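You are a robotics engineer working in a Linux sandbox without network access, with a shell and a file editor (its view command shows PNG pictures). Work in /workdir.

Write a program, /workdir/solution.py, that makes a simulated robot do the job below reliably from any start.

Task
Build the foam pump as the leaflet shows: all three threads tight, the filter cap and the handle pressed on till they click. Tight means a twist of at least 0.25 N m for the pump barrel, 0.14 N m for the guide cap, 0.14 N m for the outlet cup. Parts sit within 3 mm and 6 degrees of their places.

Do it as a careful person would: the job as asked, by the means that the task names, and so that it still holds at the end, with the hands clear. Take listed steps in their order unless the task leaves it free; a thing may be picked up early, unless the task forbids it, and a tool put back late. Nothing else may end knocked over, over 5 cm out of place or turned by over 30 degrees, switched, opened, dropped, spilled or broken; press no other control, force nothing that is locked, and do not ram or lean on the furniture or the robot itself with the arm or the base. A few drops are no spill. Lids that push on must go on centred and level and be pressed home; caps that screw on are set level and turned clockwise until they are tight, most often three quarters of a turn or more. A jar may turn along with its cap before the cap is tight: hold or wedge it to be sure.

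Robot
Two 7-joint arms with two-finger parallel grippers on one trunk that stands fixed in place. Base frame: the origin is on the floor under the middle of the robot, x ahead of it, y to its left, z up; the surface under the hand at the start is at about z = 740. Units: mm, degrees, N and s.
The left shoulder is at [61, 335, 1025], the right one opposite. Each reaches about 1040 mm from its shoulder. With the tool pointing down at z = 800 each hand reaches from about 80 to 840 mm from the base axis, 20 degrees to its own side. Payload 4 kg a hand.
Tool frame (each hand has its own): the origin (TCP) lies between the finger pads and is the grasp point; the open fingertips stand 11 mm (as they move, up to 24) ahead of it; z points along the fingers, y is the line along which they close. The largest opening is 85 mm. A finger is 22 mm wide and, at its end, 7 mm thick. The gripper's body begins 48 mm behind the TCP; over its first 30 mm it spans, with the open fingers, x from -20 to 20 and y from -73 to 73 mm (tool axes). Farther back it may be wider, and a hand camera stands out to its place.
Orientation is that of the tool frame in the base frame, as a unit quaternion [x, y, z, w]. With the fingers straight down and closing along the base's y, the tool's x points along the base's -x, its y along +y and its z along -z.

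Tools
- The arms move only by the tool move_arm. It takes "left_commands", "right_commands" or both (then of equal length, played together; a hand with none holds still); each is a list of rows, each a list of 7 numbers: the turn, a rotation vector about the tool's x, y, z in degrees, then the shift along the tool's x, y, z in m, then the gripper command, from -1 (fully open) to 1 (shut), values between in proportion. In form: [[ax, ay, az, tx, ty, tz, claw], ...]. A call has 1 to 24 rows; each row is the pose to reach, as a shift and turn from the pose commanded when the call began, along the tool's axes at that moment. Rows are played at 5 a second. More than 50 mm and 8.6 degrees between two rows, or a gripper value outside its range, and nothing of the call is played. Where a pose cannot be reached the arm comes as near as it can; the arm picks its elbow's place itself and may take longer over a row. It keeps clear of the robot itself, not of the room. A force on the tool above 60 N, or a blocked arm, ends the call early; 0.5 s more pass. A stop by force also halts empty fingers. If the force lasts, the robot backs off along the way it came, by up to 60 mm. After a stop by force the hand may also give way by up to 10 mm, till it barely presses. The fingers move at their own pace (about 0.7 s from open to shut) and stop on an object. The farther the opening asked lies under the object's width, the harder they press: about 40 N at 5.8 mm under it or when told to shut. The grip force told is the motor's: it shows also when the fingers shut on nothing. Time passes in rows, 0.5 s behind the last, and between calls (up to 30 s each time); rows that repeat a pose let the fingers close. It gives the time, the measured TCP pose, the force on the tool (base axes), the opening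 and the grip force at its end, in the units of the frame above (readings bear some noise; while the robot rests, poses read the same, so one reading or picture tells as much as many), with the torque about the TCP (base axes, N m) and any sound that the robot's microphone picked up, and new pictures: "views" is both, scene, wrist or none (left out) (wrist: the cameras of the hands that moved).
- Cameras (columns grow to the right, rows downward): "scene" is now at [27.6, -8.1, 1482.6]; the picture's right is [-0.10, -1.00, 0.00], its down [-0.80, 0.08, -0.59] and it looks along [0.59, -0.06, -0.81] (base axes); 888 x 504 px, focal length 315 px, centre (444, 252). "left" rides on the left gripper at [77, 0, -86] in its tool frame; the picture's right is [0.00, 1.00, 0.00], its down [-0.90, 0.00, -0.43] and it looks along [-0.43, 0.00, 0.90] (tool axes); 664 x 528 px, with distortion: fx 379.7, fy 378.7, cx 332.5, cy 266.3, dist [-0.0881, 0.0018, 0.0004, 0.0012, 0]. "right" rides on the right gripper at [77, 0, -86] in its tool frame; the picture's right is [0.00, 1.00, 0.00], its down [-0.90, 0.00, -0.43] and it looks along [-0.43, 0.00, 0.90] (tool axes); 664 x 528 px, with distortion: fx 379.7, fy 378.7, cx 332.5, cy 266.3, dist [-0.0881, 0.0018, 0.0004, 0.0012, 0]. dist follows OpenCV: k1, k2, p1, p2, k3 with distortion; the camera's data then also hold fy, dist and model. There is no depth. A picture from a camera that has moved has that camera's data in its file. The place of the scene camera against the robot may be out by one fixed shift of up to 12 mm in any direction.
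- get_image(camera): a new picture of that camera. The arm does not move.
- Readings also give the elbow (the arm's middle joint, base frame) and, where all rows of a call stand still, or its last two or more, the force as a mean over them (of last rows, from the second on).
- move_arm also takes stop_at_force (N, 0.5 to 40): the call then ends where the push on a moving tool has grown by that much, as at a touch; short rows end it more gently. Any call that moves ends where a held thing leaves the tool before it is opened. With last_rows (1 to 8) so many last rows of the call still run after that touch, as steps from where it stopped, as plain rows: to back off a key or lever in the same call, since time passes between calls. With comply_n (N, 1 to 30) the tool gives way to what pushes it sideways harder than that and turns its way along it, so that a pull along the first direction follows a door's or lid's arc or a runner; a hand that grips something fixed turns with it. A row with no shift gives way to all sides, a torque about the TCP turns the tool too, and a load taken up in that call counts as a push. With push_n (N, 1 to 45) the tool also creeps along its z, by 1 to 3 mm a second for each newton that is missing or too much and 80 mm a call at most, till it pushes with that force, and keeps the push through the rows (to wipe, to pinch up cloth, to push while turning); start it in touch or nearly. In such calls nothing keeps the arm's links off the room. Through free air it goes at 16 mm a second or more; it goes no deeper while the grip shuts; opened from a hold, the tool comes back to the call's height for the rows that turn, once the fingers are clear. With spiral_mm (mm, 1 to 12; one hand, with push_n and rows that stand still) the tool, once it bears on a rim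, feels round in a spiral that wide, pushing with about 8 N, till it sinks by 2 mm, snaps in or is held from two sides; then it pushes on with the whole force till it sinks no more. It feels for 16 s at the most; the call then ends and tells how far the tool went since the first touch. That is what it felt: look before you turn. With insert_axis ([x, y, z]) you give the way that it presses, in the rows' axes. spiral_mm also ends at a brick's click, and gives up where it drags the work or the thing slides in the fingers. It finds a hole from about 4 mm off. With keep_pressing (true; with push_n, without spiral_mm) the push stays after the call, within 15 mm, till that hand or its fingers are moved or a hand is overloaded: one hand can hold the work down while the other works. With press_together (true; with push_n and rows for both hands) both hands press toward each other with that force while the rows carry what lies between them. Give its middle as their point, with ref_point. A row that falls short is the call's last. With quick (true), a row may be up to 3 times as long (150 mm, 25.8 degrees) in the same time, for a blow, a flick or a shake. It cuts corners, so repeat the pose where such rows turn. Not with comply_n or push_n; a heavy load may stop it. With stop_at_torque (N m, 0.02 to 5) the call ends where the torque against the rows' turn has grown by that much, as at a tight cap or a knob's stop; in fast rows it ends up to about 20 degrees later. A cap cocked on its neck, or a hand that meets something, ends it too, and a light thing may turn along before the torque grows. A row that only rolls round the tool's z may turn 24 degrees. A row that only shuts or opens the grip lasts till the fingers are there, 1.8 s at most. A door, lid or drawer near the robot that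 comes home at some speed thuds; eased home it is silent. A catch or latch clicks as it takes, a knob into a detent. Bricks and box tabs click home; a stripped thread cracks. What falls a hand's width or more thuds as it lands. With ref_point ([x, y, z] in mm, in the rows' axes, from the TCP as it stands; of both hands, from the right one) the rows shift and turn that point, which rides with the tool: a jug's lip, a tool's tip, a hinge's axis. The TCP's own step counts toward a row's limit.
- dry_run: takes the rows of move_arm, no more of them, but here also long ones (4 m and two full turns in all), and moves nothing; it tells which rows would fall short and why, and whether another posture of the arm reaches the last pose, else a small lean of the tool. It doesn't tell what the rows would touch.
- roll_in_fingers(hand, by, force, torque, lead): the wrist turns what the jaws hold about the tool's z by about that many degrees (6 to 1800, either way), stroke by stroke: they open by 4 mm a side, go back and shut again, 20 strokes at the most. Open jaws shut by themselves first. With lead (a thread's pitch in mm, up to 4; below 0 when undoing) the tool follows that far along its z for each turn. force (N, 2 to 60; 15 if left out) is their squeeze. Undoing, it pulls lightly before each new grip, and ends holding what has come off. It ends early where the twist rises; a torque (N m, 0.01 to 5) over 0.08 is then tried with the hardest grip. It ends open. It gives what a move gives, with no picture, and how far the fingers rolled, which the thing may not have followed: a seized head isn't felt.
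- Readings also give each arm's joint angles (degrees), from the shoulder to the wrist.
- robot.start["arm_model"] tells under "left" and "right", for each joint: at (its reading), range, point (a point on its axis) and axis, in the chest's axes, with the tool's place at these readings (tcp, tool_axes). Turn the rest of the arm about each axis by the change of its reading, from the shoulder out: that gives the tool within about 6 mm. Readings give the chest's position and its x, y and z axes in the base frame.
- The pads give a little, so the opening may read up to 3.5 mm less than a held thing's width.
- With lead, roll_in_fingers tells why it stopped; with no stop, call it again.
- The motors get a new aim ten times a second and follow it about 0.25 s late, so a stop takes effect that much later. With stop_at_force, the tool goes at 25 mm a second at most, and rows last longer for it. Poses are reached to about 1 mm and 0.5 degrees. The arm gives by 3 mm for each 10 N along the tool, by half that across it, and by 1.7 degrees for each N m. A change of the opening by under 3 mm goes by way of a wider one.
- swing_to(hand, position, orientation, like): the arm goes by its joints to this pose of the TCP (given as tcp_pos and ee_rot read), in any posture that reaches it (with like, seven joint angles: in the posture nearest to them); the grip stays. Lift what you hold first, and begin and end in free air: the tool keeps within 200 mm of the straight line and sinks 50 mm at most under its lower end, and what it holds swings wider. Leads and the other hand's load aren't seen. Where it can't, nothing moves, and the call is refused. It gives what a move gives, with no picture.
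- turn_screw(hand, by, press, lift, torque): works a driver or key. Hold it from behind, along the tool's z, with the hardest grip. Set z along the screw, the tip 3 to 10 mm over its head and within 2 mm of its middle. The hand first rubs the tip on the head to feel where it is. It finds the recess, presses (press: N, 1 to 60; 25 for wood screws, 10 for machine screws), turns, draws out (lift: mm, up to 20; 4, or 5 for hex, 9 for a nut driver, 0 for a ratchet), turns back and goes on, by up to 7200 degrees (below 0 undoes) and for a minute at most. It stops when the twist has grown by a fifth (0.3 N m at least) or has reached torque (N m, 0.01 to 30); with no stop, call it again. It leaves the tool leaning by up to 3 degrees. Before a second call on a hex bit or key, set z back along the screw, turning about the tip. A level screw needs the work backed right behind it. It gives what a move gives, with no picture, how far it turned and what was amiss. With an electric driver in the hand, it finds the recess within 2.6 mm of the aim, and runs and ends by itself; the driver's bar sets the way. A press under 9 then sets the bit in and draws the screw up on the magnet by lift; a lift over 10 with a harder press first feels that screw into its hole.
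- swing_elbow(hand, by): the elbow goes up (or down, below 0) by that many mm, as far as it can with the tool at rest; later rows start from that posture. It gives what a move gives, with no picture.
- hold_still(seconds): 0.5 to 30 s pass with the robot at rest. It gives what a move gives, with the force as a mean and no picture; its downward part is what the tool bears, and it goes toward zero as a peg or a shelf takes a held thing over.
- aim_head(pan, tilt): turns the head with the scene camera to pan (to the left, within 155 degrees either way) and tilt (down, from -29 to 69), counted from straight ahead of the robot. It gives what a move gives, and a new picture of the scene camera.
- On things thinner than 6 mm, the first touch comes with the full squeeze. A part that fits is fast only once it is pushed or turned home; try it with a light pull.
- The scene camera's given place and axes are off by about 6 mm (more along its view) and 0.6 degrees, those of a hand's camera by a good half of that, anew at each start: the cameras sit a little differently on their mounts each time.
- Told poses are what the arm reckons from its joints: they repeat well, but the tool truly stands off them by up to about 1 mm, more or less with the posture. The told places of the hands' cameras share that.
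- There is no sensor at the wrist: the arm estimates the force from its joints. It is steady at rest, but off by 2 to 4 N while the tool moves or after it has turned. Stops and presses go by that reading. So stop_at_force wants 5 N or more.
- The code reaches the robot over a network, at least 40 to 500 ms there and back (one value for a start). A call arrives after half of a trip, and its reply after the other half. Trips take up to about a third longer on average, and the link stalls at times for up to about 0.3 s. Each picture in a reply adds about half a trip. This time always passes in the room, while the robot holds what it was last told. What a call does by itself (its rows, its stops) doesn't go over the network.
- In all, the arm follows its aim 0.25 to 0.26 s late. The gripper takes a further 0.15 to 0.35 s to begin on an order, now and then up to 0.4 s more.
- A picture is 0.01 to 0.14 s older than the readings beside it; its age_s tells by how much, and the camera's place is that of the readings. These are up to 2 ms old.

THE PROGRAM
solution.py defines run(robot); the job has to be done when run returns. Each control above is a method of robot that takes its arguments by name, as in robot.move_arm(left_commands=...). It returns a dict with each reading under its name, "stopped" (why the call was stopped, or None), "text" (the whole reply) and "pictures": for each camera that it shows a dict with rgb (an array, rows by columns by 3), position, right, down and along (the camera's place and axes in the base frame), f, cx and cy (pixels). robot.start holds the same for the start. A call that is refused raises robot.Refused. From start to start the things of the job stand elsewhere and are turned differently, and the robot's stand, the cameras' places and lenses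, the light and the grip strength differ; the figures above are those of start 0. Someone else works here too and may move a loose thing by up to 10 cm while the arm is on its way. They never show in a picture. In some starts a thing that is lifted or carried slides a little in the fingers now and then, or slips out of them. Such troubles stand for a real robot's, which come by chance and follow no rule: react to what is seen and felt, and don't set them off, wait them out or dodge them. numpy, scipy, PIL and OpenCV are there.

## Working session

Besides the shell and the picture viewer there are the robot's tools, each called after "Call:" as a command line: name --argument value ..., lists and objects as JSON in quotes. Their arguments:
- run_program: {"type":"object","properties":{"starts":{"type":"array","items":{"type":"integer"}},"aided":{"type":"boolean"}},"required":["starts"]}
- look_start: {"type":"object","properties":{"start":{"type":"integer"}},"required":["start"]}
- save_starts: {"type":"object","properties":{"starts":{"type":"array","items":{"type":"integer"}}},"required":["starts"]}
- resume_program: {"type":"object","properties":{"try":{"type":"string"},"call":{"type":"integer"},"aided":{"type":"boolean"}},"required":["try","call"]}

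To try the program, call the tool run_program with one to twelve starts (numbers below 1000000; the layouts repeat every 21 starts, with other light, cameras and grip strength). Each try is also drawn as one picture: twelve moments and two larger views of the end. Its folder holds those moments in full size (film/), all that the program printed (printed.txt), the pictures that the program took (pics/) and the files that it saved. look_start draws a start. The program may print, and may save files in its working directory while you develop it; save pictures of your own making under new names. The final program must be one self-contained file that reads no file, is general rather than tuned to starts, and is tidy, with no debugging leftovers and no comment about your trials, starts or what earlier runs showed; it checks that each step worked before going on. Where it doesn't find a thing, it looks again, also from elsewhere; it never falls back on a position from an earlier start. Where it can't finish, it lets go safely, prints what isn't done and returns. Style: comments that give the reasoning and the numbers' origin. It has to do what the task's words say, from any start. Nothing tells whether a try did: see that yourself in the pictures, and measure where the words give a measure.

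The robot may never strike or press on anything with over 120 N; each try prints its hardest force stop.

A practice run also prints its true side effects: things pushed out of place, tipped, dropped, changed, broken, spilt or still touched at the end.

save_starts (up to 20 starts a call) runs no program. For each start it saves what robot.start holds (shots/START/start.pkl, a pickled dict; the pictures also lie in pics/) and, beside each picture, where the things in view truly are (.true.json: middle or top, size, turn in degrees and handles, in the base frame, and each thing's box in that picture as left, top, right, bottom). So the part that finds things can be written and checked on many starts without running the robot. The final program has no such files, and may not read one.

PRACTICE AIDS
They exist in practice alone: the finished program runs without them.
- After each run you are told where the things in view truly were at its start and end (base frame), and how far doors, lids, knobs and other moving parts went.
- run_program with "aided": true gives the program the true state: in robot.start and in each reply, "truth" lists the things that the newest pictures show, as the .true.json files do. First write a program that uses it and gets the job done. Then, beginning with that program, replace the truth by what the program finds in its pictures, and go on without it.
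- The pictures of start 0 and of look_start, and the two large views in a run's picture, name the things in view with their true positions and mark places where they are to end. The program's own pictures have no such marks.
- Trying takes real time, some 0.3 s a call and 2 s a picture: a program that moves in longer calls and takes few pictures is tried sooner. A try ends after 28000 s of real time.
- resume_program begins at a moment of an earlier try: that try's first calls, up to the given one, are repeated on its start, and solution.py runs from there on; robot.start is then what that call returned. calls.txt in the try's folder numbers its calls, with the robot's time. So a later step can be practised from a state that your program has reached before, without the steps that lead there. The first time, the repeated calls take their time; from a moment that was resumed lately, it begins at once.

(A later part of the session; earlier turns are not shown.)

Call:
run_program --starts '[92,93,94,95,96,97,98,99]' --aided true

```text
start 92: the program ran to its end; ended at 1525 s after 499 calls; force stops 0; side effects: none; picture: runs/025_start92/film.png
truly, at the start (base frame, mm): marble middle [718.0, 263.0, 748.0], turned -144.0 degrees; valve cage middle [728.0, 75.0, 750.0], turned -19.0 degrees; marble middle [456.0, 370.0, 748.0], turned 9.0 degrees; valve cage middle [661.0, 349.0, 750.0], turned 91.0 degrees; barrel seal middle [583.0, 358.0, 760.0], turned -106.0 degrees; piston middle [757.0, 339.0, 803.0], turned -124.0 degrees; rubber buffer middle [726.0, -81.0, 745.0], turned 180.0 degrees; air filter middle [528.0, -157.0, 753.0], turned -164.0 degrees; pump barrel middle [708.0, 498.0, 792.0], turned 118.0 degrees; guide cap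 middle [399.0, 113.0, 751.0], turned -50.0 degrees; pump handle middle [444.0, -127.0, 753.0], turned -42.0 degrees; outlet cup middle [678.0, -388.0, 763.0], turned -146.0 degrees; filter cap middle [361.0, -195.0, 755.0], turned -44.0 degrees; foam pump base middle [605.0, 50.0, 763.0], turned -90.0 degrees; parts board middle [569.0, 309.0, 749.0], turned -106.0 degrees
truly, at the end (base frame, mm): marble middle [604.0, -28.0, 785.0], turned -108.0 degrees; valve cage middle [605.0, -27.0, 789.0], turned -17.0 degrees; barrel seal middle [605.0, 51.0, 769.0], turned -106.0 degrees; rubber buffer middle [605.0, 50.0, 893.0], turned 179.0 degrees; air filter middle [606.0, 128.0, 770.0], turned -163.0 degrees; pump barrel middle [605.0, 50.0, 824.0], turned 108.0 degrees; guide cap middle [605.0, 50.0, 876.0], turned -107.0 degrees; pump handle middle [605.0, 50.0, 921.0], turned -42.0 degrees; outlet cup middle [604.0, -28.0, 797.0], turned -144.0 degrees; filter cap middle [606.0, 128.0, 772.0], turned 156.0 degrees
[499|1525s] !! The pump is built.
cpu 174

start 93: the program ran to its end; ended at 2714 s after 883 calls; force stops 0; side effects: none; picture: runs/025_start93/film.png
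truly, at the start (base frame, mm): marble middle [455.0, 267.0, 748.0], turned 57.0 degrees; valve cage middle [718.0, 264.0, 750.0], turned 83.0 degrees; marble middle [494.0, 26.0, 748.0], turned -81.0 degrees; valve cage middle [747.0, 312.0, 750.0], turned -23.0 degrees; barrel seal middle [604.0, 233.0, 760.0], turned -100.0 degrees; piston middle [722.0, -5.0, 803.0], turned 146.0 degrees; rubber buffer middle [690.0, -211.0, 745.0], turned 13.0 degrees; air filter middle [608.0, -361.0, 753.0], turned 119.0 degrees; pump barrel middle [820.0, 335.0, 792.0], turned 139.0 degrees; guide cap middle [557.0, -452.0, 751.0], turned -46.0 degrees; pump handle middle [433.0, -459.0, 753.0], turned -26.0 degrees; outlet cup middle [689.0, -304.0, 763.0], turned 123.0 degrees; filter cap middle [443.0, -181.0, 755.0], turned 29.0 degrees; parts board middle [595.0, 183.0, 749.0], turned -100.0 degrees; foam pump base middle [605.0, -50.0, 763.0], turned -90.0 degrees
truly, at the end (base frame, mm): marble middle [605.0, -50.0, 784.0], turned 41.0 degrees; valve cage middle [606.0, -50.0, 788.0], turned 83.0 degrees; marble middle [605.0, -128.0, 785.0], turned -77.0 degrees; valve cage middle [747.0, 313.0, 750.0], turned -23.0 degrees; barrel seal middle [604.0, 233.0, 760.0], turned -100.0 degrees; piston middle [722.0, -5.0, 803.0], turned 146.0 degrees; rubber buffer middle [690.0, -211.0, 745.0], turned 13.0 degrees; air filter middle [608.0, -361.0, 753.0], turned 119.0 degrees; pump barrel middle [823.0, 335.0, 792.0], turned 140.0 degrees; guide cap middle [557.0, -452.0, 751.0], turned -46.0 degrees; pump handle middle [433.0, -459.0, 753.0], turned -26.0 degrees; outlet cup middle [689.0, -304.0, 763.0], turned 123.0 degrees; filter cap middle [443.0, -181.0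, 755.0], turned 29.0 degrees
[882|2708s] !! Given up: the valve cage could not be fitted.
[883|2714s] !! Not fitted: valve cage, air filter, barrel seal, filter cap, outlet cup, pump barrel, piston, guide cap, rubber buffer, pump handle
cpu 448

start 94: the program ran to its end; ended at 1766 s after 549 calls; force stops 0; side effects: none; picture: runs/025_start94/film.png
truly, at the start (base frame, mm): marble middle [460.0, 151.0, 748.0], turned -63.0 degrees; valve cage middle [790.0, 245.0, 750.0], turned -85.0 degrees; marble middle [686.0, 5.0, 748.0], turned 84.0 degrees; valve cage middle [622.0, 347.0, 750.0], turned 101.0 degrees; barrel seal middle [483.0, 400.0, 760.0], turned -72.0 degrees; piston middle [682.0, 226.0, 803.0], turned 57.0 degrees; rubber buffer middle [540.0, -136.0, 745.0], turned -84.0 degrees; air filter middle [721.0, 75.0, 753.0], turned 132.0 degrees; pump barrel middle [690.0, 329.0, 792.0], turned -18.0 degrees; guide cap middle [429.0, 65.0, 751.0], turned -74.0 degrees; pump handle middle [407.0, -377.0, 753.0], turned -110.0 degrees; outlet cup middle [621.0, -229.0, 763.0], turned -110.0 degrees; filter cap middle [419.0, -32.0, 755.0], turned -98.0 degrees; foam pump base middle [605.0, 50.0, 763.0], turned -90.0 degrees; parts board middle [499.0, 351.0, 749.0], turned -72.0 degrees; leaflet middle [922.0, -1.0, 873.0], turned -87.0 degrees
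truly, at the end (base frame, mm): marble middle [601.0, -27.0, 785.0], turned -74.0 degrees; valve cage middle [602.0, -28.0, 789.0], turned -85.0 degrees; barrel seal middle [605.0, 50.0, 769.0], turned -66.0 degrees; rubber buffer middle [605.0, 50.0, 893.0], turned -84.0 degrees; air filter middle [608.0, 129.0, 770.0], turned 128.0 degrees; pump barrel middle [605.0, 51.0, 824.0], turned 70.0 degrees; guide cap middle [605.0, 51.0, 876.0], turned -75.0 degrees; pump handle middle [605.0, 50.0, 921.0], turned 72.0 degrees; outlet cup middle [601.0, -27.0, 797.0], turned -112.0 degrees; filter cap middle [608.0, 129.0, 772.0], turned -99.0 degrees; parts board middle [499.0, 351.0, 749.0], turned -72.0 degrees
[549|1766s] !! The pump is built.
cpu 201

start 95: the program ran to its end; ended at 1525 s after 475 calls; force stops 0; side effects: none; picture: runs/025_start95/film.png
truly, at the start (base frame, mm): marble middle [812.0, 283.0, 748.0], turned 172.0 degrees; valve cage middle [663.0, 105.0, 750.0], turned -156.0 degrees; marble middle [486.0, -20.0, 748.0], turned 178.0 degrees; valve cage middle [505.0, -209.0, 750.0], turned 30.0 degrees; barrel seal middle [485.0, 257.0, 760.0], turned -66.0 degrees; piston middle [740.0, -74.0, 803.0], turned -59.0 degrees; rubber buffer middle [607.0, -450.0, 745.0], turned -7.0 degrees; air filter middle [853.0, -346.0, 753.0], turned -57.0 degrees; pump barrel middle [664.0, 208.0, 792.0], turned -85.0 degrees; guide cap middle [597.0, -351.0, 751.0], turned -175.0 degrees; pump handle middle [753.0, -461.0, 753.0], turned 139.0 degrees; outlet cup middle [541.0, -433.0, 763.0], turned 116.0 degrees; filter cap middle [747.0, -249.0, 755.0], turned -54.0 degrees; parts board middle [506.0, 211.0, 749.0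], turned -66.0 degrees; foam pump base middle [605.0, -100.0, 763.0], turned -90.0 degrees
truly, at the end (base frame, mm): marble middle [604.0, -100.0, 784.0], turned -177.0 degrees; valve cage middle [605.0, -100.0, 788.0], turned -155.0 degrees; marble middle [605.0, -178.0, 785.0], turned -168.0 degrees; valve cage middle [605.0, -178.0, 789.0], turned 31.0 degrees; barrel seal middle [604.0, -100.0, 769.0], turned -65.0 degrees; piston middle [604.0, -99.0, 859.0], turned -58.0 degrees; rubber buffer middle [604.0, -100.0, 893.0], turned -7.0 degrees; air filter middle [604.0, -21.0, 770.0], turned -57.0 degrees; pump barrel middle [604.0, -100.0, 824.0], turned -97.0 degrees; guide cap middle [604.0, -100.0, 876.0], turned -178.0 degrees; pump handle middle [604.0, -100.0, 921.0], turned -97.0 degrees; outlet cup middle [605.0, -178.0, 797.0], turned 119.0 degrees; filter cap middle [604.0, -22.0, 773.0], turned 117.0 degrees
[475|1525s] !! The pump is built.
cpu 143

start 96: the program ran to its end; ended at 1421 s after 435 calls; force stops 0; side effects: none; picture: runs/025_start96/film.png
truly, at the start (base frame, mm): marble middle [480.0, 229.0, 748.0], turned 100.0 degrees; valve cage middle [784.0, 394.0, 750.0], turned 105.0 degrees; marble middle [460.0, 149.0, 748.0], turned -164.0 degrees; valve cage middle [607.0, 157.0, 750.0], turned -164.0 degrees; barrel seal middle [567.0, 335.0, 760.0], turned -85.0 degrees; piston middle [754.0, 181.0, 803.0], turned -95.0 degrees; rubber buffer middle [490.0, 77.0, 745.0], turned 45.0 degrees; air filter middle [392.0, -308.0, 753.0], turned -175.0 degrees; pump barrel middle [779.0, 257.0, 792.0], turned 179.0 degrees; guide cap middle [374.0, -38.0, 751.0], turned 78.0 degrees; pump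 handle middle [569.0, -291.0, 753.0], turned -33.0 degrees; outlet cup middle [658.0, -256.0, 763.0], turned 66.0 degrees; filter cap middle [687.0, -327.0, 755.0], turned 88.0 degrees; parts board middle [571.0, 284.0, 749.0], turned -85.0 degrees; foam pump base middle [605.0, 0.0, 763.0], turned -90.0 degrees
truly, at the end (base frame, mm): valve cage middle [604.0, -77.0, 789.0], turned 104.0 degrees; marble middle [603.0, -77.0, 785.0], turned -133.0 degrees; barrel seal middle [604.0, 0.0, 769.0], turned -86.0 degrees; rubber buffer middle [604.0, 1.0, 893.0], turned 44.0 degrees; air filter middle [605.0, 78.0, 770.0], turned -176.0 degrees; pump barrel middle [604.0, 1.0, 824.0], turned 106.0 degrees; guide cap middle [604.0, 1.0, 876.0], turned 75.0 degrees; pump handle middle [604.0, 0.0, 921.0], turned 45.0 degrees; outlet cup middle [603.0, -77.0, 797.0], turned 66.0 degrees; filter cap middle [606.0, 79.0, 773.0], turned 88.0 degrees
[435|1420s] !! The pump is built.
cpu 150

start 97: the program ran to its end; ended at 607 s after 233 calls; force stops 0; side effects: none; picture: runs/025_start97/film.png
truly, at the start (base frame, mm): marble middle [801.0, 441.0, 748.0], turned -52.0 degrees; valve cage middle [548.0, 79.0, 750.0], turned -141.0 degrees; marble middle [725.0, 382.0, 748.0], turned 82.0 degrees; valve cage middle [747.0, 98.0, 750.0], turned 20.0 degrees; barrel seal middle [518.0, 391.0, 760.0], turned -56.0 degrees; piston middle [475.0, 65.0, 803.0], turned -74.0 degrees; rubber buffer middle [705.0, -128.0, 745.0], turned 100.0 degrees; air filter middle [799.0, 56.0, 753.0], turned -158.0 degrees; pump barrel middle [752.0, 253.0, 792.0], turned -7.0 degrees; guide cap middle [615.0, -157.0, 751.0], turned -164.0 degrees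; pump handle middle [384.0, -81.0, 753.0], turned -99.0 degrees; outlet cup middle [713.0, -349.0, 763.0], turned 116.0 degrees; filter cap middle [619.0, -256.0, 755.0], turned -97.0 degrees; parts board middle [547.0, 349.0, 749.0], turned -56.0 degrees; foam pump base middle [655.0, 50.0, 763.0], turned -90.0 degrees
truly, at the end (base frame, mm): marble middle [655.0, 50.0, 784.0], turned -49.0 degrees; valve cage middle [655.0, 50.0, 788.0], turned -141.0 degrees; valve cage middle [655.0, -29.0, 789.0], turned 15.0 degrees; barrel seal middle [674.0, 116.0, 774.0], turned -60.0 degrees; piston middle [475.0, 65.0, 803.0], turned -74.0 degrees; rubber buffer middle [705.0, -128.0, 745.0], turned 100.0 degrees; air filter middle [655.0, 127.0, 770.0], turned -157.0 degrees; pump barrel middle [752.0, 253.0, 792.0], turned -7.0 degrees; guide cap middle [615.0, -157.0, 751.0], turned -164.0 degrees; pump handle middle [384.0, -81.0, 753.0], turned -99.0 degrees; outlet cup middle [713.0, -349.0, 763.0], turned 116.0 degrees; filter cap middle [619.0, -256.0, 755.0], turned -97.0 degrees; parts board middle [547.0, 349.0, 749.0], turned -56.0 degrees
[231|595s] !! Given up: the barrel seal could not be fitted.
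[233|606s] !! Not fitted: barrel seal, filter cap, outlet cup, pump barrel, piston, guide cap, rubber buffer, pump handle
cpu 116

start 98: the program ran to its end; ended at 1320 s after 431 calls; force stops 0; side effects: none; picture: runs/025_start98/film.png
truly, at the start (base frame, mm): marble middle [493.0, 1.0, 748.0], turned -114.0 degrees; valve cage middle [501.0, -45.0, 750.0], turned 33.0 degrees; marble middle [686.0, 431.0, 748.0], turned 12.0 degrees; valve cage middle [688.0, 211.0, 750.0], turned -69.0 degrees; barrel seal middle [491.0, 324.0, 760.0], turned -82.0 degrees; piston middle [602.0, 190.0, 803.0], turned 30.0 degrees; rubber buffer middle [768.0, -208.0, 745.0], turned 28.0 degrees; air filter middle [443.0, -216.0, 753.0], turned -110.0 degrees; pump barrel middle [787.0, 116.0, 792.0], turned -108.0 degrees; guide cap middle [515.0, -176.0, 751.0], turned -174.0 degrees; pump handle middle [662.0, -414.0, 753.0], turned -82.0 degrees; outlet cup middle [666.0, -182.0, 763.0], turned 43.0 degrees; filter cap middle [692.0, -308.0, 755.0], turned -168.0 degrees; parts board middle [498.0, 273.0, 749.0], turned -82.0 degrees; foam pump base middle [655.0, 0.0, 763.0], turned -90.0 degrees
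truly, at the end (base frame, mm): marble middle [654.0, -78.0, 785.0], turned -25.0 degrees; valve cage middle [655.0, -78.0, 789.0], turned -55.0 degrees; barrel seal middle [654.0, -1.0, 769.0], turned -78.0 degrees; rubber buffer middle [655.0, 0.0, 893.0], turned -52.0 degrees; air filter middle [655.0, 77.0, 770.0], turned -109.0 degrees; pump barrel middle [655.0, 0.0, 824.0], turned -117.0 degrees; guide cap middle [655.0, 0.0, 876.0], turned -174.0 degrees; pump handle middle [655.0, -1.0, 921.0], turned 55.0 degrees; outlet cup middle [654.0, -78.0, 797.0], turned 44.0 degrees; filter cap middle [655.0, 78.0, 772.0], turned -140.0 degrees; parts board middle [498.0, 273.0, 749.0], turned -82.0 degrees
[431|1320s] !! The pump is built.
cpu 138

start 99: the program ran to its end; ended at 1481 s after 459 calls; force stops 0; side effects: none; picture: runs/025_start99/film.png
truly, at the start (base frame, mm): marble middle [462.0, 101.0, 748.0], turned 83.0 degrees; valve cage middle [606.0, 349.0, 750.0], turned 122.0 degrees; marble middle [685.0, 77.0, 748.0], turned 85.0 degrees; valve cage middle [597.0, 278.0, 750.0], turned 107.0 degrees; barrel seal middle [511.0, 305.0, 760.0], turned -89.0 degrees; piston middle [759.0, 300.0, 803.0], turned 79.0 degrees; rubber buffer middle [485.0, -132.0, 745.0], turned -47.0 degrees; air filter middle [580.0, -422.0, 753.0], turned -138.0 degrees; pump barrel middle [624.0, 181.0, 792.0], turned -74.0 degrees; guide cap middle [532.0, -213.0, 751.0], turned 27.0 degrees; pump handle middle [376.0, -372.0, 753.0], turned 39.0 degrees; outlet cup middle [651.0, -167.0, 763.0], turned -70.0 degrees; filter cap middle [689.0, -240.0, 755.0], turned 169.0 degrees; parts board middle [513.0, 254.0, 749.0], turned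 -89.0 degrees; foam pump base middle [605.0, 0.0, 763.0], turned -90.0 degrees
truly, at the end (base frame, mm): marble middle [604.0, -77.0, 785.0], turned -129.0 degrees; valve cage middle [604.0, -77.0, 789.0], turned 120.0 degrees; barrel seal middle [605.0, 2.0, 769.0], turned -89.0 degrees; rubber buffer middle [605.0, 1.0, 893.0], turned -47.0 degrees; air filter middle [605.0, 78.0, 770.0], turned -117.0 degrees; pump barrel middle [605.0, 1.0, 824.0], turned -86.0 degrees; guide cap middle [605.0, 1.0, 876.0], turned 26.0 degrees; pump handle middle [605.0, 1.0, 921.0], turned 120.0 degrees; outlet cup middle [604.0, -77.0, 797.0], turned -70.0 degrees; filter cap middle [605.0, 79.0, 772.0], turned 169.0 degrees
[459|1481s] !! The pump is built.
cpu 105
```

```bash
cd /workdir/dev; cat p1_shapes.py p2_parts.py
```

```text
"""Build the foam pump in the order of its leaflet.

Every part is a turned shape, so it is found by its colour and then placed to a fraction of a
millimetre by laying its outline on the edges of a hand camera's picture. Each part is looked at
just before it is gripped, again in the fingers together with its seat, and once more when it is
in place. Units are mm, degrees and N; poses are 4 x 4 matrices in the base frame.
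"""
import collections
import copy
import functools
import itertools

import cv2
import numpy as np
from scipy.ndimage import maximum_filter, maximum_filter1d, minimum_filter
from scipy.spatial import ConvexHull
from scipy.spatial.transform import Rotation


class Trouble(Exception):
    """A step did not work; it may be tried again after a new look."""


# ------------------------------------------------------------------------------------- poses

UP = np.array([0.0, 0.0, 1.0])
FINGERS_DOWN = np.diag([-1.0, 1.0, -1.0])


def pose(position=(0, 0, 0), rotation=np.eye(3)):
    matrix = np.eye(4)
    matrix[:3, :3], matrix[:3, 3] = rotation, position
    return matrix


def turn(yaw, tilt=0.0, lean=0.0):
    return Rotation.from_euler("ZYX", [yaw, tilt, lean], degrees=True).as_matrix()


def attitude(yaw, tilt=0.0, lean=0.0):
    """Tool axes. At yaw 0 the camera is on the robot's side; a tilt above 0 lifts the camera."""
    return turn(yaw, tilt, lean) @ FINGERS_DOWN


def nudge(six):
    """The pose made of a shift and a rotation vector."""
    return pose(six[:3], cv2.Rodrigues(np.radians(np.asarray(six[3:], float)))[0])


def shifted(matrix, by):
    return pose(matrix[:3, 3] + by, matrix[:3, :3])


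def inverse(matrix):
    return np.linalg.inv(matrix)


def carry(matrix, points):
    return points @ matrix[:3, :3].T + matrix[:3, 3]


def turned(matrix, yaws):
    return [matrix @ pose(rotation=turn(yaw)) for yaw in yaws]


def length(vectors):
    return np.linalg.norm(vectors, axis=-1)


def unit(vectors):
    return vectors / (length(vectors)[..., None] + 1e-9)


def slant(matrix):
    """The angle between a thing's axis and the vertical."""
    return float(np.degrees(np.arccos(np.clip(matrix[2, 2], -1, 1))))


def askew(matrix):
    """Neither upright nor upside down."""
    return 6 < slant(matrix) < 174


def wrapped(angle):
    return (angle + 180) % 360 - 180


def heading(vector):
    return np.degrees(np.arctan2(vector[1], vector[0]))


def steps(reach, step):
    count = int(round(reach / step))
    return np.arange(-count, count + 1) * float(step)


# ------------------------------------------------------------------------------------ shapes

class Turned:
    """A body of revolution about z, given by the corners (radius, height) of its section."""
    CELL = 0.2

    def __init__(self, *section):
        self.section = np.array(section, float)
        self.radius, self.height = self.section.max(axis=0)
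        # The section as a bitmap, a little shrunk so that a surface does not hide itself.
        cells = np.zeros((int(self.height / self.CELL) + 9, int(self.radius / self.CELL) + 9), np.uint8)
        cv2.fillPoly(cells, [np.round(self.section / self.CELL).astype(np.int32) + (0, 4)], 1)
        self.cells = cv2.erode(cells, np.ones((3, 3), np.uint8)).astype(bool)
        self.sides = list(zip(self.section, np.roll(self.section, -1, axis=0)))

    @staticmethod
    def circle(radius, height, spacing):
        angle = np.linspace(0, 2 * np.pi, max(8, int(2 * np.pi * radius / spacing)), endpoint=False)
        cos, sin = np.cos(angle), np.sin(angle)
        return np.c_[radius * cos, radius * sin, height + 0 * cos], np.c_[-sin, cos, 0 * cos]

    def edges(self, eye, spacing):
        """Points and directions of the rims, and of the lines where the walls turn out of sight."""
        found = [self.circle(r, z, spacing) for r, z in self.section if r > 0]
        for (r0, z0), (r1, z1) in self.sides:
            if abs(z1 - z0) < 2 * spacing or min(r0, r1) == 0:
                continue
            cosine = (r0 + (r1 - r0) / (z1 - z0) * (eye[2] - z0)) / (np.hypot(*eye[:2]) + 1e-6)
            for sign in (-1, 1) if abs(cosine) < 1 else ():
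                angle = np.arctan2(eye[1], eye[0]) + sign * np.arccos(cosine)
                a, b = (np.array([r * np.cos(angle), r * np.sin(angle), z]) for r, z in ((r0, z0), (r1, z1)))
                found.append(line(a, b, spacing))
        return tuple(np.vstack(column) for column in zip(*found))

    def skin(self, spacing):
        """Points spread over the surface."""
        rings = [line(np.r_[a, 0], np.r_[b, 0], spacing)[0] for a, b in self.sides if max(a[0], b[0]) > 0]
        return np.vstack([self.circle(r, z, spacing)[0] for r, z, _ in np.vstack(rings)])

    def hides(self, points, eye):
        """Which points the body hides from the eye, by stepping along each line of sight."""
        sight = unit(eye - points)
        middle, reach = UP * self.height / 2, np.hypot(self.radius, self.height / 2)
        nearest = ((middle - points) * sight).sum(axis=1)
        near = (length(points + nearest[:, None] * sight - middle) < reach) & (nearest > -reach)
        along = np.maximum(nearest[near] - reach, 0.7)[:, None] + np.arange(0, 2 * reach, 0.9)
        walk = points[near, None] + along[..., None] * sight[near, None]
        rows = np.clip(walk[..., 2] / self.CELL + 4.5, 0, len(self.cells) - 1).astype(int)
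        columns = np.minimum(np.hypot(walk[..., 0], walk[..., 1]) / self.CELL + 0.5, self.cells.shape[1] - 1)
        hidden = np.zeros(len(points), bool)
        hidden[near] = self.cells[rows, columns.astype(int)].any(axis=1)
        return hidden

    def gap(self, points):
        """Distance of the points from the surface; far off, from the enclosing cylinder."""
        flat = np.c_[np.hypot(points[:, 0], points[:, 1]), points[:, 2]]
        apart = length(np.maximum(np.maximum(flat - (self.radius, self.height), -flat), 0))
        near = apart < 30
        a, side = self.section, np.roll(self.section, -1, axis=0) - self.section
        off = flat[near, None] - a
        share = np.clip((off * side).sum(axis=2) / (side * side).sum(axis=1), 0, 1)
        apart[near] = length(off - share[..., None] * side).min(axis=1)
        return apart

    def roof(self, points):
        """The height of its top over each point, far below where there is none."""
        tops = np.where(self.cells, (np.arange(len(self.cells))[:, None] - 3) * self.CELL, -1e3).max(axis=0)
        return tops[np.minimum(length(points[:, :2]) / self.CELL + 0.5, len(tops) - 1).astype(int)]

    def attitudes(self, most):
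        """Its axis tilted any way by up to so much, in steps that move its rims by 8 mm at most."""
        step = 90 / np.ceil(np.pi / 2 * np.hypot(self.radius, self.height / 2) / 8)
        return [turn(yaw, tilt) for tilt in np.arange(0, most + 1, step)
                for yaw in np.linspace(0, 360, 1 + int(359 / step * abs(np.sin(np.radians(tilt)))), endpoint=False)]

    def rests(self):
        """The poses in which it can lie on a level surface at height 0, upright first: one for
        each side of the section's convex hull that is long enough to carry it."""
        both = np.vstack([self.section, self.section * (-1, 1)])
        hull = ConvexHull(both)
        sides = [(np.degrees(np.arctan2(abs(r), -z)), -offset) for (r, z, offset), (i, j)
                 in zip(hull.equations, hull.simplices) if r > -1e-6 and length(both[i] - both[j]) > 8]
        return [pose(UP * height, turn(0, angle)) for angle, height in sorted(sides)]


class Ball(Turned):
    def __init__(self, radius):
        angle = np.linspace(0, np.pi, 13)
        super().__init__(*zip(np.round(radius * np.sin(angle), 3), radius - radius * np.cos(angle)))

    def edges(self, eye, spacing):
        sight = unit(eye - UP * self.radius)
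        across = unit(np.cross(sight, [0.6, 0.8, 0.0]))
        axes = np.array([across, np.cross(sight, across), sight])
        points, directions = self.circle(self.radius, 0, spacing / 2)
        return points @ axes + UP * self.radius, directions @ axes

    def attitudes(self, most):
        return [np.eye(3)]

    def rests(self):
        return [pose()]


class Block:
    """A box between two corners. If its edge is rounded, the top stands higher by crown."""

    def __init__(self, low, high, crown=0):
        self.low, self.high = np.minimum(low, high).astype(float), np.maximum(low, high).astype(float)
        self.crown = crown

    def edges(self, eye, spacing):
        """The border of the top face."""
        (x0, y0, _), (x1, y1, z) = self.low, self.high
        corners = np.array([[x0, y0, z], [x1, y0, z], [x1, y1, z], [x0, y1, z]])
        found = [line(a, b, 2 * spacing) for a, b in zip(corners, np.roll(corners, -1, axis=0))]
        return tuple(np.vstack(column) for column in zip(*found))

    def skin(self, spacing):
        ticks = [np.linspace(a, b, 2 + int((b - a) / spacing)) for a, b in zip(self.low, self.high)]
        grid = np.stack(np.meshgrid(*ticks), axis=-1).reshape(-1, 3)
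        return grid[((grid == self.low) | (grid == self.high)).any(axis=1)]

    def hides(self, points, eye):
        sight = unit(eye - points) + 1e-9
        a, b = (self.low + 0.2 - points) / sight, (self.high - 0.2 - points) / sight
        enter = np.maximum(np.minimum(a, b).max(axis=1), 0.7)
        return enter < np.minimum(np.maximum(a, b).min(axis=1), length(eye - points))

    def gap(self, points):
        out = np.maximum(self.low - points, points - self.high)
        return length(np.maximum(out, 0)) + np.minimum(out.max(axis=1), 0)

    def roof(self, points):
        under = ((points > self.low) & (points < self.high))[:, :2].all(axis=1)
        return np.where(under, self.high[2] + self.crown, -1e3)


def line(a, b, spacing):
    count = max(1, int(length(b - a) / spacing))
    return a + (np.arange(count)[:, None] + 0.5) / count * (b - a), np.tile(unit(b - a), (count, 1))


# A "solid" is a list of (shape, pose) pairs.

def placed(solid, matrix):
    return [(shape, matrix @ local) for shape, local in solid]


def top(solid):
    """The height of its highest point."""
    return max(carry(at, shape.skin(5))[:, 2].max() for shape, at in solid)


def gaps(solid, points):
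    """The distance of each point from the solid."""
    return np.min([np.full(len(points), np.inf)] + [shape.gap(carry(inverse(at), points)) for shape, at in solid], axis=0)


def gap(solid, points):
    return gaps(solid, points).min()


def finger_tip(opening):
    """How far the fingertips stand ahead of the TCP: 11 mm when open, and they swing forward on
    links of 57.5 mm to 24 mm when shut."""
    return np.sqrt(57.5 ** 2 - (opening / 2 - 5.5) ** 2) - 33


def tip_corners(opening):
    """The corners of the fingertips in the tool frame."""
    return np.array([(x, side * (opening / 2 + y), finger_tip(opening))
                     for x in (-11, 11) for side in (-1, 1) for y in (0, 7.5)])


def lowest_corner(tool, opening):
    return carry(tool, tip_corners(opening))[:, 2].min()


def hand_solid(opening, whole=False):
    """The fingers in the tool frame; if whole, also the body, the wrist and the camera.
    Sizes are those of the robot's description, filled in from side views of the hand."""
    y, tip = opening / 2, finger_tip(opening)
    blocks = [Block((-20, -40, -80), (20, 40, -48))]
    for s in (-1, 1):
        blocks += [Block((-11, s * y, tip - 38), (11, s * (y + 7.5), tip)),
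                   Block((-7.5, s * (y + 7), tip - 38), (7.5, s * (y + 15), tip - 6)),
                   Block((-19, s * y, -60), (19, s * (y + 30), tip - 38)),
                   Block((-19, s * 20, -80), (19, s * 73, -40))]
    if whole:
        blocks += [Block((-42, -42, -330), (42, 42, -70)), Block((-62, -22, -135), (0, 22, -85)),
                   Block((58, -20, -120), (100, 20, -74)), Block((0, -50, -195), (75, 50, -145))]
    return [(block, pose()) for block in blocks]


@functools.cache
def hand_cloud(opening):
    """Points over the whole hand, the closer the nearer to the fingertips."""
    return np.vstack([block.skin(6 if block.high[2] > 0 else 16) for block, _ in hand_solid(opening, whole=True)])


# ---------------------------------------------------------------------------------- the pump

class Kind:
    """A kind of part. Its section is measured from close pictures, its foot at height 0.

    width, grip: the diameter that the fingers hold, and the height of the hold's middle.
    depth: how far the fingertips should reach past that middle.
    bare: the height from which on it is bare metal instead of its colour.
    """

    def __init__(self, name, colour, width, grip, depth, shape, either_way=False, bare=np.inf):
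        self.name, self.colour, self.width, self.grip, self.depth = name, colour, width, grip, depth
        self.shape, self.either_way = shape, either_way
        self.solid = [(shape, pose())]
        coat = shape.skin(2)[shape.skin(2)[:, 2] < bare]
        self.coat = coat[np.linspace(0, len(coat) - 1, 89).astype(int)]

    def middle(self, at):
        return carry(at, UP * self.shape.height / 2)

    def about(self, middle, axes):
        """The pose with this middle and these axes."""
        return pose(middle, axes) @ pose(-UP * self.shape.height / 2)

    def at_rest(self, at):
        """The pose, turned to the nearest tilt at which it rests if that moves its rims by under 2.5 mm."""
        rests = [slant(rest) for rest in self.shape.rests()]
        tilt = min(rests, key=lambda tilt: abs(tilt - slant(at)))
        near = np.radians(abs(tilt - slant(at))) * np.hypot(self.shape.radius, self.shape.height / 2) < 2.5
        return self.about(self.middle(at), turn(heading(at[:3, 2]), tilt if near or len(rests) == 1 else slant(at)))

    def ways(self):
        """Every way in which it can lie, the yaws so close that its ends move by 7 mm at most."""
        rests = [rest for rest in self.shape.rests() if slant(rest) < 91 or not self.either_way]
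        count = int(np.pi * max(self.shape.height, 2 * self.shape.radius) / 7)
        return [pose(rotation=turn(yaw)) @ rest for rest in rests
                for yaw in (np.arange(count) * 360 / count if askew(rest) else [0])]


MARBLE = Kind("marble", "blue", 16, 7.7, 6, Ball(7.7), either_way=True)
CAGE = Kind("valve cage", "white", 23.6, 13, 5.5, Turned(
    (9.4, 0), (11.3, 0), (11.9, 1.1), (11.9, 18.6), (2.6, 19.3), (2.8, 17), (9, 17)))
FILTER = Kind("air filter", "dark", 30, 19, 6, Turned(
    (0, 0), (13.8, 0), (14.9, 1.8), (14.8, 24.7), (13.6, 26.3), (0, 26.3)), either_way=True)
SEAL = Kind("barrel seal", "dark", 57, 2.5, 5.5, Turned(
    (22.5, 0), (28, 0), (28.6, 2.9), (22.5, 4.7)), either_way=True)
FILTER_CAP = Kind("filter cap", "green", 45, 19, 11, Turned(
    (19.8, 0), (22.5, 0), (22.5, 28.5), (21, 30), (0, 30), (0, 27), (19.8, 27)))
CUP = Kind("outlet cup", "blue", 41.2, 19, 11, Turned(
    (17.5, 0), (20.7, 0), (21, 25), (17.9, 30.5), (18.4, 46.9), (15.1, 46.9), (13.8, 31), (11.4, 31), (4.7, 31),
    (4.7, 27), (17.5, 27)))
BARREL = Kind("pump barrel", "red", 50.6, 85, 15, Turned(
    (22.4, 0), (27.5, 0), (27.5, 15.1), (25.4, 17.3), (25.1, 104.2), (22.9, 105.3)))
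PISTON = Kind("piston", "dark", 12, 105, 16, Turned(
    (0, 0), (21.2, 0), (21.1, 11.4), (6.1, 11.9), (5.9, 123.6), (4.8, 125), (0, 125)), bare=12.5)
GUIDE_CAP = Kind("guide cap", "yellow", 58.2, 9, 7, Turned(
    (26, 0), (29.1, 0), (28.6, 16), (11, 16), (11, 20.9), (10, 21.9), (6.4, 21.9), (6.4, 14.5), (26, 13)))
BUFFER = Kind("rubber buffer", "orange", 27.5, 5.5, 4, Turned(
    (7, 0), (13.7, 0), (14, 9.3), (12.9, 10.8), (7.6, 10.8), (6.5, 9.2)), either_way=True)
HANDLE = Kind("pump handle", "white", 48, 18, 10, Turned(
    (6.5, 0), (12, 0), (12.5, 8), (24, 13.8), (24, 22.5), (22, 25.6), (0, 27), (0, 20), (6.5, 20)))

# The base: a plate with its three stations along x, seen from the robot AIR IN on the left.
PLATE_TOP = 17
INLET, MIDDLE, OUTLET = -78, 0, 78
PLATE = Block((-114.7, -54.9, 0), (114.7, 54.9, PLATE_TOP - 3), crown=3)
STATIONS = {
    INLET: Turned((15.9, PLATE_TOP), (19, PLATE_TOP), (19, 32.1), (15.9, 31.7)),
    MIDDLE: Turned((0, PLATE_TOP), (30, PLATE_TOP), (30.1, 26.1), (21.2, 26.1), (20.6, 44), (12.7, 42.3),
                   (12.6, 37.7), (5.4, 37.3), (5.4, 32), (0, 32)),
    OUTLET: Turned((0, PLATE_TOP), (22, PLATE_TOP), (22.1, 32.2), (16.3, 32.5), (15.3, 44.9), (12.6, 43.4),
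                   (12.6, 38.8), (5.4, 38.7), (5.4, 34), (0, 34))}
BASE = [(PLATE, pose())] + [(shape, pose((x, 0, 0))) for x, shape in STATIONS.items()]

# The board has two rails across it; its frame is that of the seal that lies on them.
RAIL_TOP, BOARD_TOP = 18, 8
PLANK = Block((-39.5, -38, 0), (140.5, 38, BOARD_TOP))
BOARD = [(PLANK, pose())] + [(Block((x - 3, -30, 0), (x + 3, 30, RAIL_TOP)), pose()) for x in (-15, 15)]

# The leaflet leans back by 30 degrees on a prop; its frame is at the middle of its lower edge.
# It is seen only from afar, so as an obstacle it is taken 10 mm larger.
SHEET = [(Block((0, -210, -6), (305, 210, 0)), pose(rotation=turn(0, -60)))]
LEAFLET = [(Block((-10, -220, -40), (315, 220, 10)), SHEET[0][1]), (Block((40, -220, 0), (200, 220, 90)), pose())]


class Part:
    """A step of the leaflet, and where its part is. Heights count from the table.

    level: the part's foot when it is home. mouth: the top of what it goes into or over.
    rim: what the fingertips must stay above. twist: for a thread, the least torque asked for.
    at: its pose, or None while it is lost. last: where it was lost. fell: it may lie in any way.
    mistaken: places where it seemed to be and was not. failed: plans that did not work.
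    """

    def __init__(self, kind, station, level, mouth, rim, twist=None, clicks=False):
        self.kind, self.station, self.level, self.mouth, self.rim = kind, station, level, mouth, rim
        self.twist, self.clicks = twist, clicks
        self.rise = mouth - level
        # Set on loosely, a thread stands three turns high, and a catch rests on its bead.
        self.slack = 3 * PITCH if twist else 2 if clicks else 0
        self.at, self.last, self.itself = None, None, self
        self.fell, self.seated, self.fitted = False, False, False
        self.mistaken, self.failed = [], []

    def moved_to(self, at):
        """The same part as if it stood elsewhere."""
        other = copy.copy(self)
        other.at = at
        return other

    def lose(self, near, fell=False):
        self.at, self.last, self.fell, self.seated = None, near, self.fell or fell, False

    def seat(self, base):
        return base @ pose((self.station, 0, self.level))

    def try_seat(self, base):
        """A lost part may have landed on its seat: the next look there will tell."""
        self.at, self.seated, self.fell = shifted(self.seat(base), UP * self.rise), True, True

    def on_seat(self, base):
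        """Whether it is over its seat and the right way up, if perhaps cocked."""
        return length((self.at - self.seat(base))[:2, 3]) < 8 and slant(self.at) < 25

    def perches(self, base, tilts):
        """Poses on its seat, from home up to the mouth, leaning by these angles to any side."""
        middle = UP * self.kind.shape.height / 2
        return [self.seat(base) @ pose(middle + UP * lift, turn(yaw, tilt)) @ pose(-middle)
                for lift in np.arange(0, self.rise + 7, 3 if tilts == [0] else 6)
                for tilt in tilts for yaw in (range(0, 360, 45) if tilt else [0])]

    def solid(self):
        return placed(self.kind.solid, self.at)


PITCH = 2
HOME = 3.5  # a look tells a height to about 2.5 mm; what hangs on its way stands 5 mm high or more


def leaflet_steps():
    return [Part(MARBLE, MIDDLE, 36, 44.5, 44.5), Part(MARBLE, OUTLET, 37, 45.5, 45.5),
            Part(CAGE, MIDDLE, 37.8, 52, 44.5), Part(CAGE, OUTLET, 38.6, 53, 45.5),
            Part(FILTER, INLET, 16.7, 32.5, 32.5), Part(SEAL, MIDDLE, 26.5, 57.5, 26.5),
            Part(FILTER_CAP, INLET, 17.5, 43, 17, clicks=True), Part(CUP, OUTLET, 33.1, 58.5, 32.7, twist=0.14),
            Part(BARREL, MIDDLE, 31.9, 57.5, 31.7, twist=0.25), Part(PISTON, MIDDLE, 56.7, 137, 137),
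            Part(GUIDE_CAP, MIDDLE, 125.7, 182, 0, twist=0.14), Part(BUFFER, MIDDLE, 147.2, 182, 141),
            Part(HANDLE, MIDDLE, 167.3, 182, 0, clicks=True)]
```

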